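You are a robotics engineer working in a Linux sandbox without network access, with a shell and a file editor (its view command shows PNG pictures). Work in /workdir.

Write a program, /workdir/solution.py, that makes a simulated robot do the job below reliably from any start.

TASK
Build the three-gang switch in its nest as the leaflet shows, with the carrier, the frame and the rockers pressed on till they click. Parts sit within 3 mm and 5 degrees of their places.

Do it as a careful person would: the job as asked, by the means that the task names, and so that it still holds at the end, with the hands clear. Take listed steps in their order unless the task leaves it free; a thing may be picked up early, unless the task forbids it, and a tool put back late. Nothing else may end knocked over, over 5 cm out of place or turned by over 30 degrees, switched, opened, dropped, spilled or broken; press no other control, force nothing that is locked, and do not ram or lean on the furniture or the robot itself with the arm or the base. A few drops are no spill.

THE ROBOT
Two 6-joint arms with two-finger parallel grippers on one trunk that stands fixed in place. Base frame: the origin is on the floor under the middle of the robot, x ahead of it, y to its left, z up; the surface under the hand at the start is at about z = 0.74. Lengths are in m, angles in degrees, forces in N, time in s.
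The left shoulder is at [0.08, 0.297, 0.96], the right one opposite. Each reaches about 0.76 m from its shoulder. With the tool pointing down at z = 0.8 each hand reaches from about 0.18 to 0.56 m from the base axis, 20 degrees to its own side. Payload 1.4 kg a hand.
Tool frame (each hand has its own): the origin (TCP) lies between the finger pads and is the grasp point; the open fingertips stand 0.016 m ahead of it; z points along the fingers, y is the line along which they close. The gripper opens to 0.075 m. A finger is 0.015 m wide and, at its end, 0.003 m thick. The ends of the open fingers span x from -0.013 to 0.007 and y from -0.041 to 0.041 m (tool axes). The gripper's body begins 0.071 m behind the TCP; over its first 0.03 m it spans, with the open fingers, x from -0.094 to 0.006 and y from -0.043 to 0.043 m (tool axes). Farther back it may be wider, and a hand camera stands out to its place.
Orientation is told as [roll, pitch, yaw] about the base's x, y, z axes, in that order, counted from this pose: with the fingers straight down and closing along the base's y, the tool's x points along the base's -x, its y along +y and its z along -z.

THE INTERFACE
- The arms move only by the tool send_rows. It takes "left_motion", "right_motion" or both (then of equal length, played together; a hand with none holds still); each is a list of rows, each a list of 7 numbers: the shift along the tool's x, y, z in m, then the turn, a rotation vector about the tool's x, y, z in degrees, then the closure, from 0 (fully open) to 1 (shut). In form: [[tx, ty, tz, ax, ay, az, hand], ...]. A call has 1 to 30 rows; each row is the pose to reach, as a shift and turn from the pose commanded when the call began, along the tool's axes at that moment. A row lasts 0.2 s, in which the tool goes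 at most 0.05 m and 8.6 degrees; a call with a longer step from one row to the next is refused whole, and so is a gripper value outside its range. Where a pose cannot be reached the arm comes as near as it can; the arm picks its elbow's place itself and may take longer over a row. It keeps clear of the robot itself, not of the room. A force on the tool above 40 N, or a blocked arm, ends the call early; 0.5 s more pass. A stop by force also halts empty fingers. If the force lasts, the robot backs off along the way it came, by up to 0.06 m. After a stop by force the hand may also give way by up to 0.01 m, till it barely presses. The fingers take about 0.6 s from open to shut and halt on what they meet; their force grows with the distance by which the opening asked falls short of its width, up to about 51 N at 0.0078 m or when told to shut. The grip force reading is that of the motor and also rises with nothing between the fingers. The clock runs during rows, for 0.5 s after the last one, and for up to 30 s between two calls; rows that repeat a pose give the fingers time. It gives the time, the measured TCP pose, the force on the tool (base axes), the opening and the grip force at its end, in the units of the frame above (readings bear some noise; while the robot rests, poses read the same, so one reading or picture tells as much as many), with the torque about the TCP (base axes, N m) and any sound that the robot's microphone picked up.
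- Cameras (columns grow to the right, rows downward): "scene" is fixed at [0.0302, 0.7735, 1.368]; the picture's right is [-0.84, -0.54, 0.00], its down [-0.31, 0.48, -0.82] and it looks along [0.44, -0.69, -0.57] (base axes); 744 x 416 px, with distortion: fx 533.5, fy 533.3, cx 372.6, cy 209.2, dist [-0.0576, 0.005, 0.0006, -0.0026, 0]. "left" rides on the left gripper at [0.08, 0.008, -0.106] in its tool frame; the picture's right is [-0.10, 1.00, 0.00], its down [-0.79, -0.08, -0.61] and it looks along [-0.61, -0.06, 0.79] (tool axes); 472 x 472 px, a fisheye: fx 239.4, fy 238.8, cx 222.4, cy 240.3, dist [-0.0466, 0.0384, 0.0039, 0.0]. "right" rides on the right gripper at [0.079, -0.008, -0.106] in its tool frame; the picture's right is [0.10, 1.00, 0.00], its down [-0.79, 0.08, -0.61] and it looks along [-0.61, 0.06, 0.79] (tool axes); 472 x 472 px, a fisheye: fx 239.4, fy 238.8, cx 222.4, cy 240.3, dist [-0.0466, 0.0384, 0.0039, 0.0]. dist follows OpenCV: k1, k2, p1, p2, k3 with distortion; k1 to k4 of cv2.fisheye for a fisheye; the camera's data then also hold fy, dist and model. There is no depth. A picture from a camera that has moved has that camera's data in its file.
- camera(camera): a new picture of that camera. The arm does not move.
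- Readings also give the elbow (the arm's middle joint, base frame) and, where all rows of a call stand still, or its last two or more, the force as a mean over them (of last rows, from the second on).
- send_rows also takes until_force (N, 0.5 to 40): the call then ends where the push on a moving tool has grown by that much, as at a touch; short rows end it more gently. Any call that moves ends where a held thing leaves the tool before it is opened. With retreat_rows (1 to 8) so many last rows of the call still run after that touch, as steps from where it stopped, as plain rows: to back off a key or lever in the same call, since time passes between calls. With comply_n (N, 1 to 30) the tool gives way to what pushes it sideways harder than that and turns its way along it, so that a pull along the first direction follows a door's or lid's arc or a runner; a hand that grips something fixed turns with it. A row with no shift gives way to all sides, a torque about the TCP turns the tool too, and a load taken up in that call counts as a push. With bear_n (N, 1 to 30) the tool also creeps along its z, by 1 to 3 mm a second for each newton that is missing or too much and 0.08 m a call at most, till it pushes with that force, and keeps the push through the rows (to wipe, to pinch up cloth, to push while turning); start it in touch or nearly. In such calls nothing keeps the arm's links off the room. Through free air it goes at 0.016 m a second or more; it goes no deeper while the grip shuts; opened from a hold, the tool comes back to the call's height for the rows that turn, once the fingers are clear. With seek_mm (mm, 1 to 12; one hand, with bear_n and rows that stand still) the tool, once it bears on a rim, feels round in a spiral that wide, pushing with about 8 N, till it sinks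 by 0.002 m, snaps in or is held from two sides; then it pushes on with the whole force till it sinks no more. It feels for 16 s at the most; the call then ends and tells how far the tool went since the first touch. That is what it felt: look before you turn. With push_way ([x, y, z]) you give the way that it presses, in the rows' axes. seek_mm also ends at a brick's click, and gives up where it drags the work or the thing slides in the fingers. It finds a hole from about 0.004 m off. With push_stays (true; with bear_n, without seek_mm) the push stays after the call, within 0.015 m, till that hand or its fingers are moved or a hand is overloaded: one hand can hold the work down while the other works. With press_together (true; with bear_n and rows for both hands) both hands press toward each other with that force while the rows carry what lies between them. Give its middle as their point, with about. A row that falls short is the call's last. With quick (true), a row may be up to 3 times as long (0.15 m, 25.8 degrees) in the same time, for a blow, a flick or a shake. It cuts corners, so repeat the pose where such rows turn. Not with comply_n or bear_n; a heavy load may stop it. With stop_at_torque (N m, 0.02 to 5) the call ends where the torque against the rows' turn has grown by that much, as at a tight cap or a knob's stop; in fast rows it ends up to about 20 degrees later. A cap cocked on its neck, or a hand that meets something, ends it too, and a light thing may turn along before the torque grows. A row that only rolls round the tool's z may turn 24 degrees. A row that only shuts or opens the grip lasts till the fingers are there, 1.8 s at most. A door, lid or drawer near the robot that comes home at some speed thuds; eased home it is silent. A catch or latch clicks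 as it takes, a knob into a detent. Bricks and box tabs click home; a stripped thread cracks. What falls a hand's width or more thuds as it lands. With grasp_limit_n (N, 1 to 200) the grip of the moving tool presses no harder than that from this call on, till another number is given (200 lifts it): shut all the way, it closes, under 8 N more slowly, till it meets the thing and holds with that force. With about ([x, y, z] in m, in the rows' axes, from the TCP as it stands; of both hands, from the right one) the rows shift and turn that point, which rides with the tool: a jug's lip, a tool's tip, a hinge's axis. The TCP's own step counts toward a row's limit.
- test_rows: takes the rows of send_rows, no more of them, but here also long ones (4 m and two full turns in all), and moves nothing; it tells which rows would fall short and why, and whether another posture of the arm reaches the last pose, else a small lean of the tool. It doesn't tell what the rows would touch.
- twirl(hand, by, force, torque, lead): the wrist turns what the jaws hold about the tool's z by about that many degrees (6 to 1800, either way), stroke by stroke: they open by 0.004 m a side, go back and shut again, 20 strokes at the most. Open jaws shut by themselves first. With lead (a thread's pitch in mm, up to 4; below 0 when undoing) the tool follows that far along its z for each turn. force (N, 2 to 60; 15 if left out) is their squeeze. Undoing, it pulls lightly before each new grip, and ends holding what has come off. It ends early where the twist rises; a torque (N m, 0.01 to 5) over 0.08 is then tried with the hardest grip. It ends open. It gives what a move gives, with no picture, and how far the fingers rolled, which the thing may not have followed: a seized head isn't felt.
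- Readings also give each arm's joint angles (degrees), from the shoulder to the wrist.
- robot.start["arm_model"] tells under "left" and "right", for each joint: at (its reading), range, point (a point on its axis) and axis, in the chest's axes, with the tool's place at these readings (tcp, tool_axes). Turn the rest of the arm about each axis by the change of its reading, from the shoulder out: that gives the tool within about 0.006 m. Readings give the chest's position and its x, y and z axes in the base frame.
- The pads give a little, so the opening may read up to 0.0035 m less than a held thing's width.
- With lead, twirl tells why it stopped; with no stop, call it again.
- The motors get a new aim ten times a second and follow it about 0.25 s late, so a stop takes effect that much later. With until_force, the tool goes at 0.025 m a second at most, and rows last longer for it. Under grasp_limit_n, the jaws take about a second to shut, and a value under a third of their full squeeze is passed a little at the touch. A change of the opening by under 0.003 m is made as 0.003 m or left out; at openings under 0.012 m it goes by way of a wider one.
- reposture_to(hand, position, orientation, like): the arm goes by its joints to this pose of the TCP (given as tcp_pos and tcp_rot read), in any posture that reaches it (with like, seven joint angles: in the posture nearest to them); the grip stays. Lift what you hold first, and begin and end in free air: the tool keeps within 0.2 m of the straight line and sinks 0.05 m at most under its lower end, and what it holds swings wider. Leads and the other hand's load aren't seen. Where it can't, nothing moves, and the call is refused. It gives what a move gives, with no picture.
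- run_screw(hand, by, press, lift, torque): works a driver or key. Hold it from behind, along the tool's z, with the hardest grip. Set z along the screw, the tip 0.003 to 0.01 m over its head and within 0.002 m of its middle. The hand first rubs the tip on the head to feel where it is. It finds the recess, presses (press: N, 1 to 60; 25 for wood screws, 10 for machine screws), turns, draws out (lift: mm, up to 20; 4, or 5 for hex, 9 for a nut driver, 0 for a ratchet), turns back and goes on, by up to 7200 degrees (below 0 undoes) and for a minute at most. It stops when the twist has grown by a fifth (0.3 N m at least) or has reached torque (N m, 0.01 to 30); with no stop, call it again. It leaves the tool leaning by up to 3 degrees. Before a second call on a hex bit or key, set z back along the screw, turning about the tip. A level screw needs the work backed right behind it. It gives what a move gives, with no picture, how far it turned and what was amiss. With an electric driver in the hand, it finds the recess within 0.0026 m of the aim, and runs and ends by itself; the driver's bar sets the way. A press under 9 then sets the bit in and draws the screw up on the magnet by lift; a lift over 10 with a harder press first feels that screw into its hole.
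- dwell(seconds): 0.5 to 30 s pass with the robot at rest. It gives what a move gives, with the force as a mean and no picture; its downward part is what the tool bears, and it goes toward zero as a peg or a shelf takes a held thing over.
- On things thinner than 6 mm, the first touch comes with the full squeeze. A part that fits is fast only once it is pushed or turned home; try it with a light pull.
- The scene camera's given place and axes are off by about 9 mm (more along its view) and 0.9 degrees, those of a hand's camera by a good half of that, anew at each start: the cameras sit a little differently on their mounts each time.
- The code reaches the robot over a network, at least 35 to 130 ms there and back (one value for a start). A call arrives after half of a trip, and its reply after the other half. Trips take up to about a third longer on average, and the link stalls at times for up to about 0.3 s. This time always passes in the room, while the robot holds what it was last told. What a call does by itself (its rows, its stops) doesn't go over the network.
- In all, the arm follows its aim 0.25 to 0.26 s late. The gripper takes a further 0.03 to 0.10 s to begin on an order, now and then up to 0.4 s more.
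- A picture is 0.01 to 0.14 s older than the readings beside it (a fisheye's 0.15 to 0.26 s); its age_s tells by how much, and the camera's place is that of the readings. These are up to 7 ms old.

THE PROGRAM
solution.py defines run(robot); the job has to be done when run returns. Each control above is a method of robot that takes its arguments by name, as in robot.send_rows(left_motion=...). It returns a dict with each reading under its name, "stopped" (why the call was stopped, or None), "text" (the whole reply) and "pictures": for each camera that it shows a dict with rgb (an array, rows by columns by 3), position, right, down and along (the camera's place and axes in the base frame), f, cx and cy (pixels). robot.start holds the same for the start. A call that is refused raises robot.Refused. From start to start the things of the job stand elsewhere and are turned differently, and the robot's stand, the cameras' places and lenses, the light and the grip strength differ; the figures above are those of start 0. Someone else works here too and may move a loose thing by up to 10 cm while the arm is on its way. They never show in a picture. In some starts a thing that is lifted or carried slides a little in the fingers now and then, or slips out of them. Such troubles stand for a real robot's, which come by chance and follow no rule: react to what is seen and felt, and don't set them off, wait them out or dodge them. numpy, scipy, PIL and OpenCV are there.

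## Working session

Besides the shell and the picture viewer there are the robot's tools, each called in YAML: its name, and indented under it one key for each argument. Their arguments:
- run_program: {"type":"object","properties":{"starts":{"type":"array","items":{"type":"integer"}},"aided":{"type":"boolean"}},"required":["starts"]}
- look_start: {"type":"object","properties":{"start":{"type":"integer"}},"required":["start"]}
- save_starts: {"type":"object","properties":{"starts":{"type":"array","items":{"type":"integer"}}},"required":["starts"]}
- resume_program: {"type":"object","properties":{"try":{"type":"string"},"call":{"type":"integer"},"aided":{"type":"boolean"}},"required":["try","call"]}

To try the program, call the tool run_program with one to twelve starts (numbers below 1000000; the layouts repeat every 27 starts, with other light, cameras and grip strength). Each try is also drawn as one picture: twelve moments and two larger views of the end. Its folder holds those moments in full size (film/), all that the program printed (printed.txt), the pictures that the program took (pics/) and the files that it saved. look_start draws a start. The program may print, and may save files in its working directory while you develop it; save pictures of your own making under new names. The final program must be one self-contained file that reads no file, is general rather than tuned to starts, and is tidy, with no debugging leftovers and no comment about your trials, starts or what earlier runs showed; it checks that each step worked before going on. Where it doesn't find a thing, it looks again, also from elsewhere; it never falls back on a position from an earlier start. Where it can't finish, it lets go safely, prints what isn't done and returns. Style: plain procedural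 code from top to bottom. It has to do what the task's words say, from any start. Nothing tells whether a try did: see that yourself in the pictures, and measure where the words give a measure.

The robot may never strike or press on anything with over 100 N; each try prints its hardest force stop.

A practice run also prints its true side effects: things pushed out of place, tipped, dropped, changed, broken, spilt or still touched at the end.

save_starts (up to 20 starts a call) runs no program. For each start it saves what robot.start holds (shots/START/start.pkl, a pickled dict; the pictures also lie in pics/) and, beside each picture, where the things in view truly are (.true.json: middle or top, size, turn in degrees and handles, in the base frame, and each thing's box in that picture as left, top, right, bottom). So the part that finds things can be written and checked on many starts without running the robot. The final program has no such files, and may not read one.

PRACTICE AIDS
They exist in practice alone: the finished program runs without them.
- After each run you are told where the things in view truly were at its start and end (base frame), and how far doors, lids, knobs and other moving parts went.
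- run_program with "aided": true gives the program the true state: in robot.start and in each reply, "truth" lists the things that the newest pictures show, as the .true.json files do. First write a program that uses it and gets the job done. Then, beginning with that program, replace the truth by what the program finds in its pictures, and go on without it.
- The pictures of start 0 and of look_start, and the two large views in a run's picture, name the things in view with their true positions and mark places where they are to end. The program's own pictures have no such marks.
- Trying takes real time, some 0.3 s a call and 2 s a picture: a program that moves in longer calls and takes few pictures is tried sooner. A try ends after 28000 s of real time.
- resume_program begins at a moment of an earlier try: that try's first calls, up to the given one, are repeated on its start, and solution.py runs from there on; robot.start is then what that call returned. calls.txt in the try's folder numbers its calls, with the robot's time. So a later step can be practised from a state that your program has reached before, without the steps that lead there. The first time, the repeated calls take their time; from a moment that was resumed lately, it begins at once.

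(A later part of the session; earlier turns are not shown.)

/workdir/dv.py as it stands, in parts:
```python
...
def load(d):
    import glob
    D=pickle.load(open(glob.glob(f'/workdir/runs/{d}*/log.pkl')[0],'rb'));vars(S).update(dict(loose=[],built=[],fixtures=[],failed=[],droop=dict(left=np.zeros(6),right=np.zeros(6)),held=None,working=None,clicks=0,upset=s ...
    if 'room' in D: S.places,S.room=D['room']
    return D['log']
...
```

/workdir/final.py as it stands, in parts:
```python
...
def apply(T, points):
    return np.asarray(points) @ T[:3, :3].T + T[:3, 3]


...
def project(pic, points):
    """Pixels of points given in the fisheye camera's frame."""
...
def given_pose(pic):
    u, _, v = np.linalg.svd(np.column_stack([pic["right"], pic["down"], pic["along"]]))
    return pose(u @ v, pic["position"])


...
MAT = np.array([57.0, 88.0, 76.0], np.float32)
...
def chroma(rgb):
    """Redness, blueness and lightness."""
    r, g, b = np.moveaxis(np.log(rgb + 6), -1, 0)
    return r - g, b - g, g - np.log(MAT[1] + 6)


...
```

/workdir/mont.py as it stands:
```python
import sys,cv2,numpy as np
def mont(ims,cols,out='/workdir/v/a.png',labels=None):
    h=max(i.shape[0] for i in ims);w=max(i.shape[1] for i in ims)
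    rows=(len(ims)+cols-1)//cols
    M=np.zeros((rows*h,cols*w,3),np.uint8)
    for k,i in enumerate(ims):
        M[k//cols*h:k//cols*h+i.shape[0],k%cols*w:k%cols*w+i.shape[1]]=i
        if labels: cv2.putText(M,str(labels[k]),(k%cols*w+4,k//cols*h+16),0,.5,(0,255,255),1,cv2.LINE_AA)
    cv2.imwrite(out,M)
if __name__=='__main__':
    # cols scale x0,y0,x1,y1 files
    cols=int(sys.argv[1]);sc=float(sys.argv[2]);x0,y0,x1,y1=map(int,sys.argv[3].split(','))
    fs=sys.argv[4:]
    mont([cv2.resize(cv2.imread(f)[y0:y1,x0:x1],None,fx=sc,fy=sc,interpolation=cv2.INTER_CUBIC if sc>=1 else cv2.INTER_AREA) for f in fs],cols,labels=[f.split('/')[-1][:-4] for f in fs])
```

View /workdir/runs/059_start405/film.png

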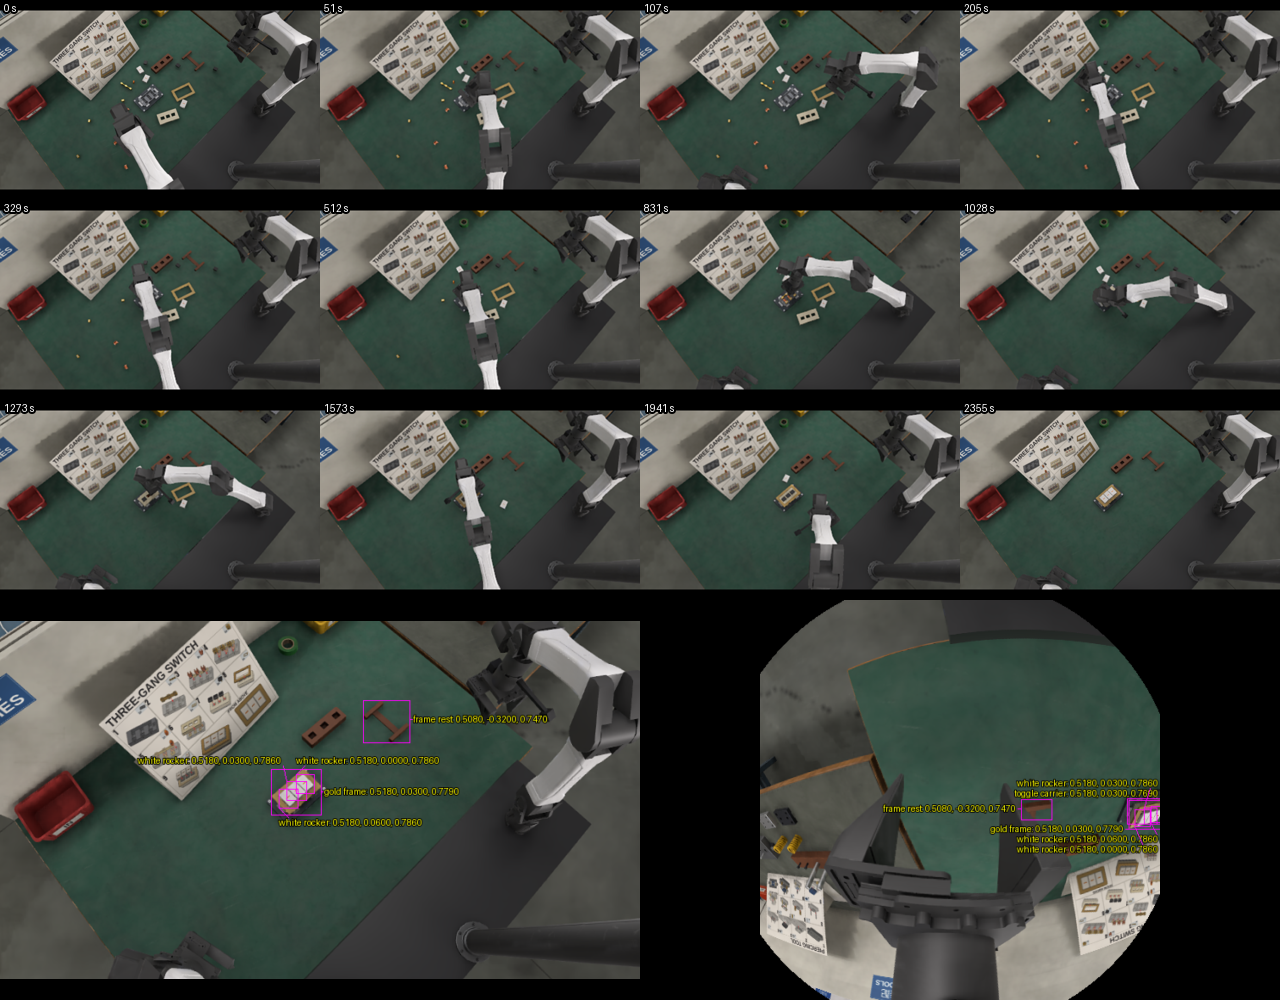

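```bash
cd /workdir; cat runs/059_start405/pics/006_left.json; cat > chk.py <<'EOF'
"""close views of the nest from an unaided run: last before the carrier, last before the frame, last of all"""
import sys,glob,json,numpy as np,cv2
from lib2 import *
from mont import mont
ims=[];labels=[]
for spec in sys.argv[1:]:
    run,x,y=spec.split(',');nest=np.array([float(x),float(y),0.764]);d=glob.glob(f'runs/*start{run}')[-1];views=[]
    for f in sorted(glob.glob(d+'/pics/*_[lr]*.json'),key=lambda f:int(f.split('/')[-1].split('_')[0])):
        p=json.load(open(f));p.setdefault('f',p.get('fx'))
        if 'position' not in p: continue
        T=given_pose(p);v=apply(inv(T),nest)
        u=project(p,v)
        if abs(norm(v)-.18)<.013 and 70<u[1]<175 and abs(u[0]-p['cx'])<50:
            im=cv2.imread(f[:-4]+'png');u=u.astype(int);c=im[max(u[1]-95,0):u[1]+95,u[0]-100:u[0]+100]
            views.append((int(f.split('/')[-1].split('_')[0]),cv2.resize(c,(200,190)),T[:3,0]))
    pairs=[(a,b) for a,b in zip(views,views[1:]) if b[0]-a[0]==2 and abs(a[2][1])>.8 and abs(b[2][0])>.7]
    print(run,len(pairs),[a[0] for a,b in pairs])
    import os
    if os.environ.get('ALL'):
        for a,b in pairs: ims.append(a[1]);labels.append(f'{run} {a[0]}')
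    else:
        def cream(c): g=c.astype(float).mean(2);return (g[55:135,40:160]>1.55*np.median(g)).mean()
        k=next(i for i,(a,b) in enumerate(pairs) if i>7 and cream(a[1])>.33)
        def gold(c): c=c.astype(float)+6;return ((c[...,2]/c[...,0]>1.45)&(c.mean(2)>1.2*np.median(c)))[35:155,15:185].mean()
        m=next(i for i,(a,b) in enumerate(pairs) if i>k+3 and gold(a[1])>gold(pairs[k][0][1])+.08)
        for c in (pairs[k-1][0],pairs[k-1][1],pairs[m-1][0],pairs[-1][0]):
            ims.append(cv2.resize((255*(c[1]/255.)**.8).astype(np.uint8),None,fx=2,fy=2,interpolation=cv2.INTER_CUBIC));labels.append(f'{run} {c[0]}')
mont(ims,8 if os.environ.get('ALL') else 4,labels=labels)
EOF
python chk.py 400,.518,.03 401,.518,.03 402,.518,.03 403,.518,.03
```

```text
{"position": [0.2595, 0.4278, 1.0075], "right": [0.0773, 0.9964, -0.0352], "down": [0.9476, -0.0624, 0.3135], "along": [0.3101, -0.0576, -0.949], "f": 239.4, "cx": 222.4, "cy": 240.3, "fy": 238.8, "dist": [-0.0466, 0.0384, 0.0039, 0.0], "model": "fisheye", "age_s": 0.224}400 17 [105, 223, 307, 320, 379, 405, 432, 460, 476, 501, 527, 587, 604, 655, 668, 738, 755]
401 16 [105, 192, 247, 260, 349, 373, 403, 430, 463, 597, 614, 675, 690, 732, 757, 773]
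402 20 [105, 171, 199, 229, 261, 274, 334, 415, 446, 462, 487, 514, 544, 577, 594, 654, 669, 706, 724, 800]
403 21 [105, 163, 190, 218, 222, 306, 386, 411, 439, 454, 484, 511, 542, 591, 609, 639, 653, 686, 701, 739, 753]
```

View /workdir/v/a.png

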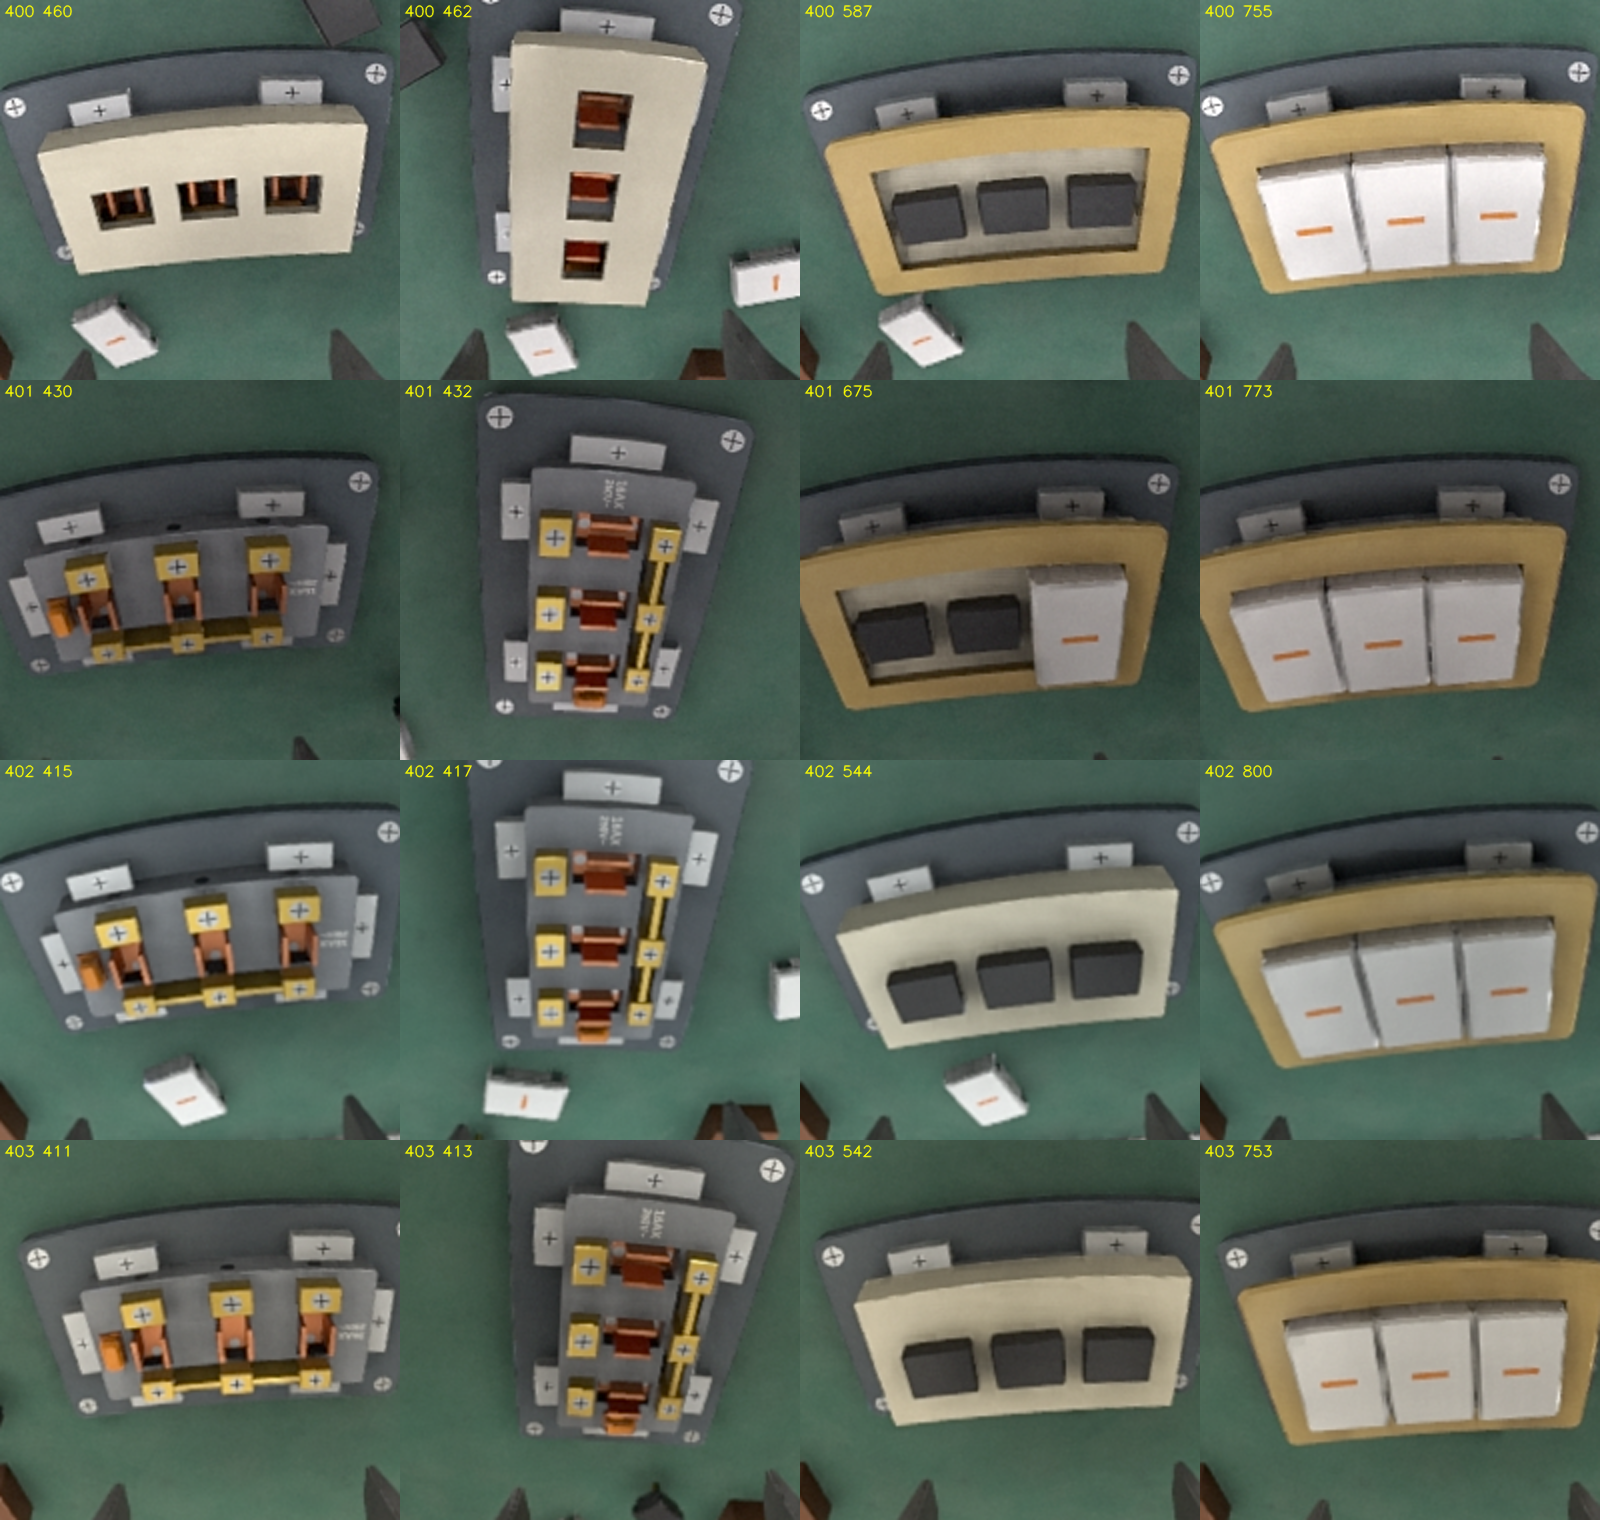

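```bash
cd /workdir; sed -i 's/if i>7 and cream/if i>3 and cream/; s/if i>k+3 and gold/if i>k+1 and gold/; s/fx=2,fy=2/fx=1.6,fy=1.6/' chk.py; python chk.py 400,.518,.03 404,.518,-.07 405,.518,.03 406,.518,.03 407,.518,.03
```

```text
400 17 [105, 223, 307, 320, 379, 405, 432, 460, 476, 501, 527, 587, 604, 655, 668, 738, 755]
404 19 [105, 167, 218, 252, 277, 307, 334, 367, 430, 484, 510, 536, 562, 578, 607, 636, 649, 683, 700]
405 24 [105, 178, 206, 232, 260, 288, 386, 415, 432, 534, 563, 588, 646, 664, 689, 694, 745, 760, 824, 839, 889, 903, 936, 951]
406 16 [105, 250, 279, 394, 426, 456, 471, 496, 523, 643, 659, 688, 722, 737, 766, 779]
407 21 [105, 137, 213, 240, 266, 328, 363, 390, 424, 453, 468, 503, 530, 560, 591, 610, 637, 653, 681, 711, 723]
```

View /workdir/v/a.png

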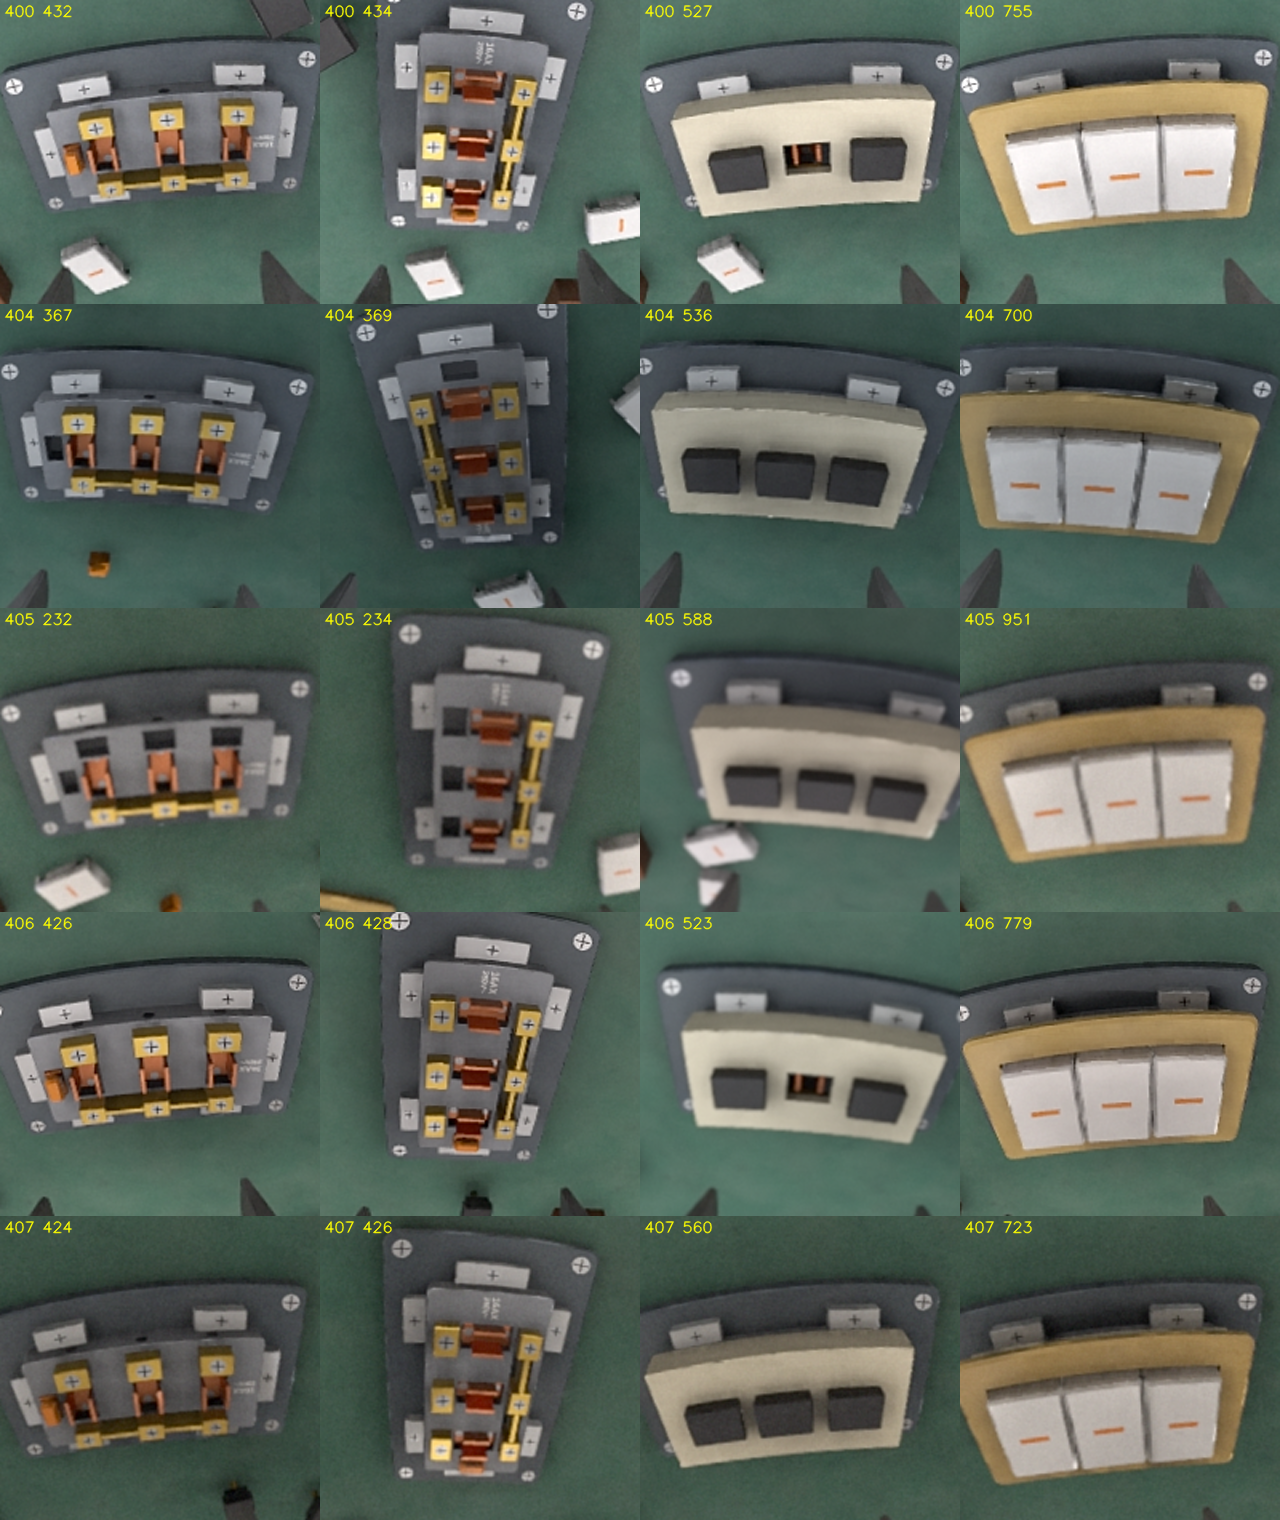

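```bash
cd /workdir; cat > chk.py <<'EOF'
"""close views of the nest from an unaided run: last before the carrier, last before the frame, last of all"""
import sys,os,glob,json,numpy as np,cv2
from lib2 import *
from mont import mont
ims=[];labels=[];num=lambda f:int(f.split('/')[-1].split('_')[0])
for spec in sys.argv[1:]:
    run,x,y=spec.split(',');nest=np.array([float(x),float(y),0.764]);d=glob.glob(f'runs/*start{run}')[-1];d=sorted(glob.glob(f'runs/*start{run}'))[-1];views=[]
    for f in sorted(glob.glob(d+'/pics/*_[lr]*.json'),key=num):
        p=json.load(open(f))
        if 'position' not in p: continue
        T=given_pose(p);v=apply(inv(T),nest);u=project(p,v)
        if abs(norm(v)-.18)<.03 and 60<u[1]<190 and abs(u[0]-p['cx'])<75:
            im=cv2.imread(f[:-4]+'png');u=u.astype(int);c=im[max(u[1]-95,0):u[1]+95,u[0]-105:u[0]+105]
            views.append((num(f),cv2.resize(c,(210,190)),T[:3,0]))
    pairs=[(a,b) for a,b in zip(views,views[1:]) if b[0]-a[0]==2 and abs(a[2][1])>.9 and abs(b[2][0])>.85]
    def shares(c):
        c=cv2.GaussianBlur(c,(0,0),1.5).astype(np.float32)[...,::-1];mat=np.median(np.vstack([c[:8].reshape(-1,3),c[-8:].reshape(-1,3)]),0)
        red,blue,light=chroma(c*MAT/mat);k=np.ones((7,7))
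        cream=cv2.morphologyEx(np.uint8((light>.3)&(blue<-.05)&(blue>-.28)&(abs(red)<.12)),cv2.MORPH_OPEN,k)
        gold=cv2.morphologyEx(np.uint8((light>0)&(blue<-.3)&(red>0)),cv2.MORPH_OPEN,k)
        return cream.mean(),gold.mean()
    sh=np.array([shares(a[1]) for a,b in pairs])
    k=np.argmax(sh[:,0]>.1);m=k+np.argmax(sh[k:,1]>.06)
    print(run,len(pairs),k,m,[a[0] for a,b in pairs])
    chosen=[a for a,b in pairs] if os.environ.get('ALL') else (pairs[k-1][0],pairs[k-1][1],pairs[m-1][0],pairs[-1][0])
    for c in chosen:
        z=1 if os.environ.get('ALL') else 1.5
        ims.append(cv2.resize((255*(c[1]/255.)**.8).astype(np.uint8),None,fx=z,fy=z,interpolation=cv2.INTER_CUBIC));labels.append(f'{run} {c[0]}')
mont(ims,8 if os.environ.get('ALL') else 4,labels=labels)
EOF
python chk.py 400,.518,.03 404,.518,-.07 405,.518,.03 406,.518,.03
```

```text
400 19 7 12 [105, 223, 307, 320, 379, 405, 432, 460, 476, 501, 527, 555, 587, 604, 655, 668, 695, 738, 755]
404 19 8 12 [105, 167, 218, 252, 277, 307, 334, 367, 430, 484, 510, 536, 562, 578, 607, 636, 649, 683, 700]
405 24 7 12 [105, 178, 206, 232, 260, 288, 386, 415, 432, 534, 563, 588, 646, 664, 689, 694, 745, 760, 824, 839, 889, 903, 936, 951]
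406 16 5 9 [105, 250, 279, 394, 426, 456, 471, 496, 523, 643, 659, 688, 722, 737, 766, 779]
```

View /workdir/v/a.png

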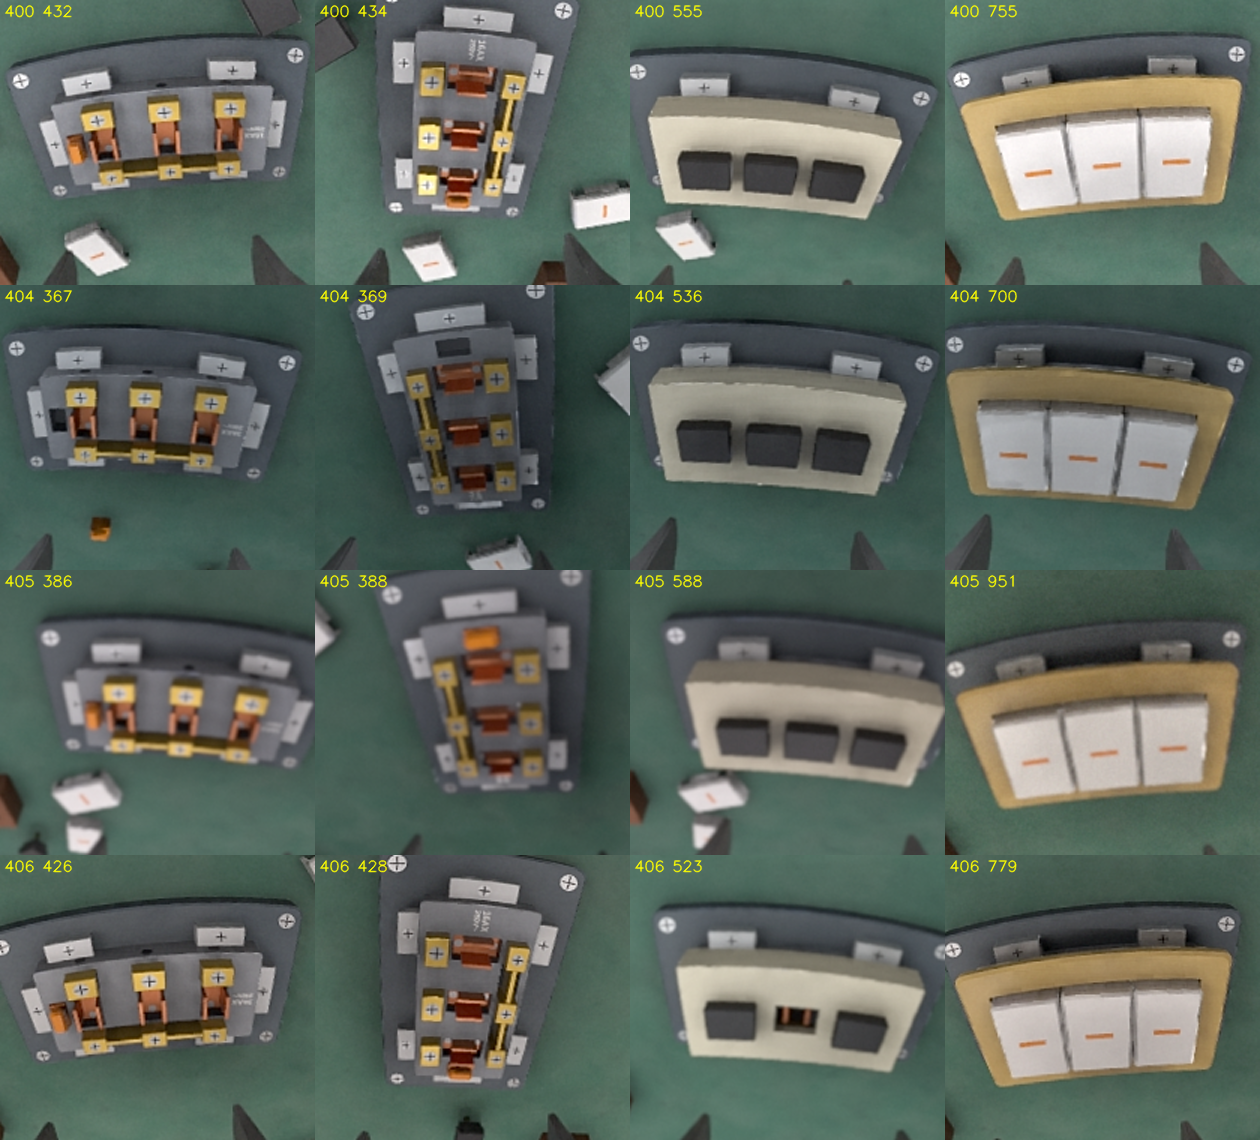

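```bash
cd /workdir; cat > rng.py <<'EOF'
import sys,glob,cv2,numpy as np
from mont import mont
ims=[];labels=[];num=lambda f:int(f.split('/')[-1].split('_')[0])
for spec in sys.argv[2:]:
    run,a,b=spec.split(',');d=sorted(glob.glob(f'runs/*start{run}'))[-1]
    for f in sorted(glob.glob(d+'/pics/*_[lr]*.png'),key=num):
        if int(a)<=num(f)<=int(b):
            im=cv2.imread(f)[30:330,70:370];ims.append(cv2.resize((255*(im/255.)**.8).astype(np.uint8),(int(sys.argv[1]),)*2,interpolation=cv2.INTER_AREA));labels.append(f'{run} {f.split("/")[-1][:-4]}')
mont(ims,1500//int(sys.argv[1]),labels=labels)
EOF
python rng.py 250 404,388,432 406,624,645
```

```text
(no output)
```

View /workdir/v/a.png

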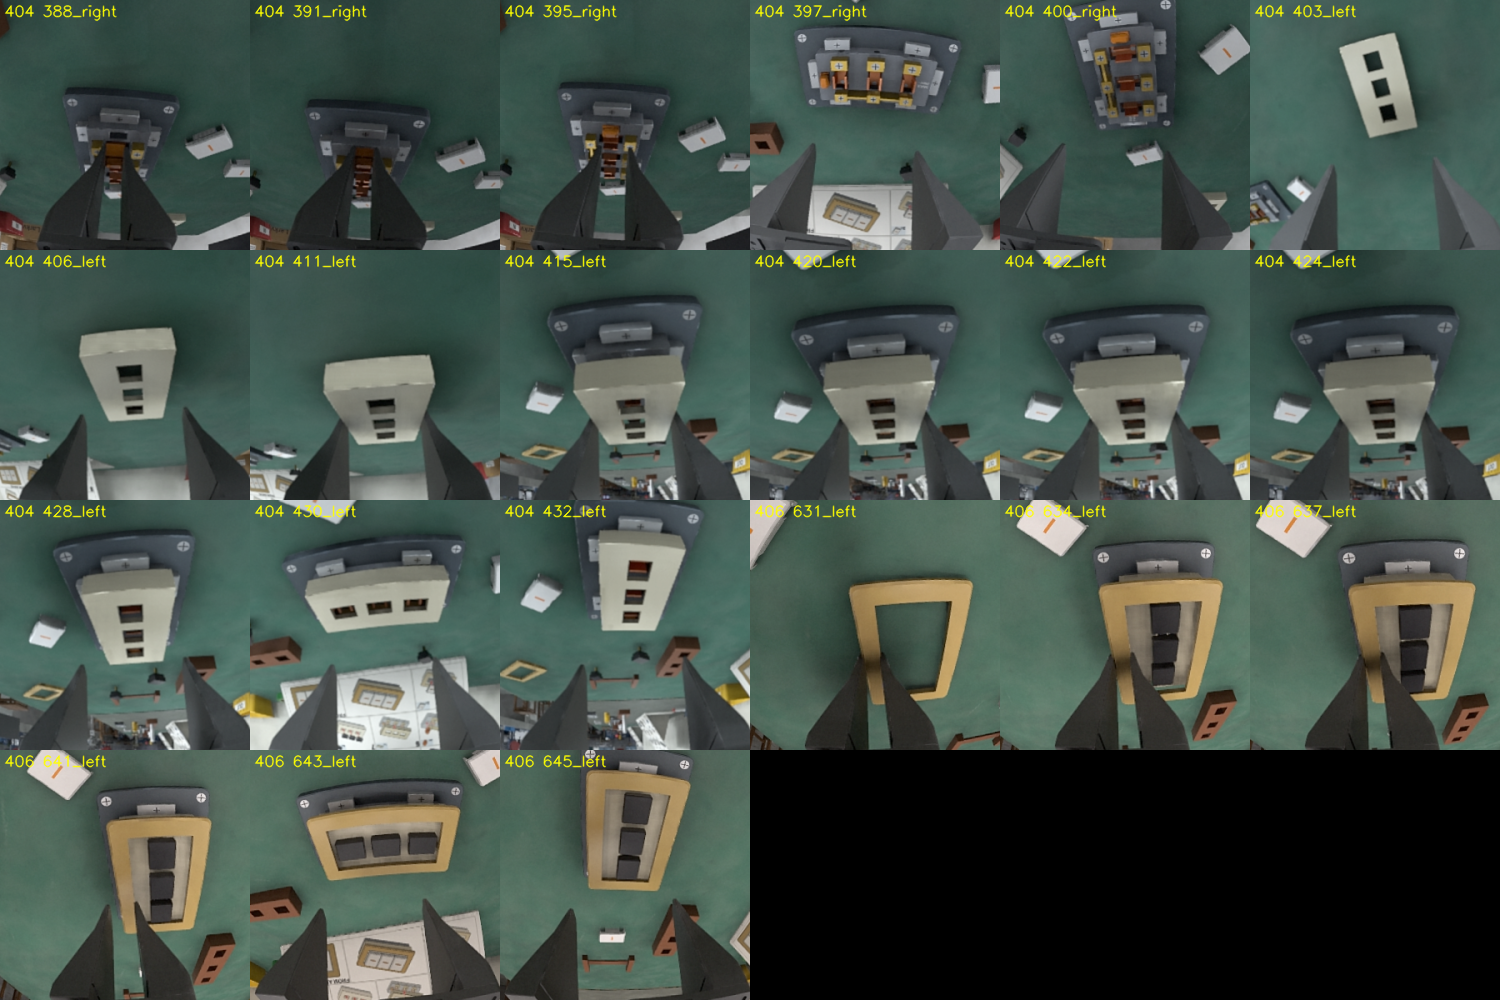

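```bash
cd /workdir; sed -i 's/b\[0\]-a\[0\]==2/2<=b[0]-a[0]<=5/' chk.py; python rng.py 187 405,666,826
```

```text
(no output)
```

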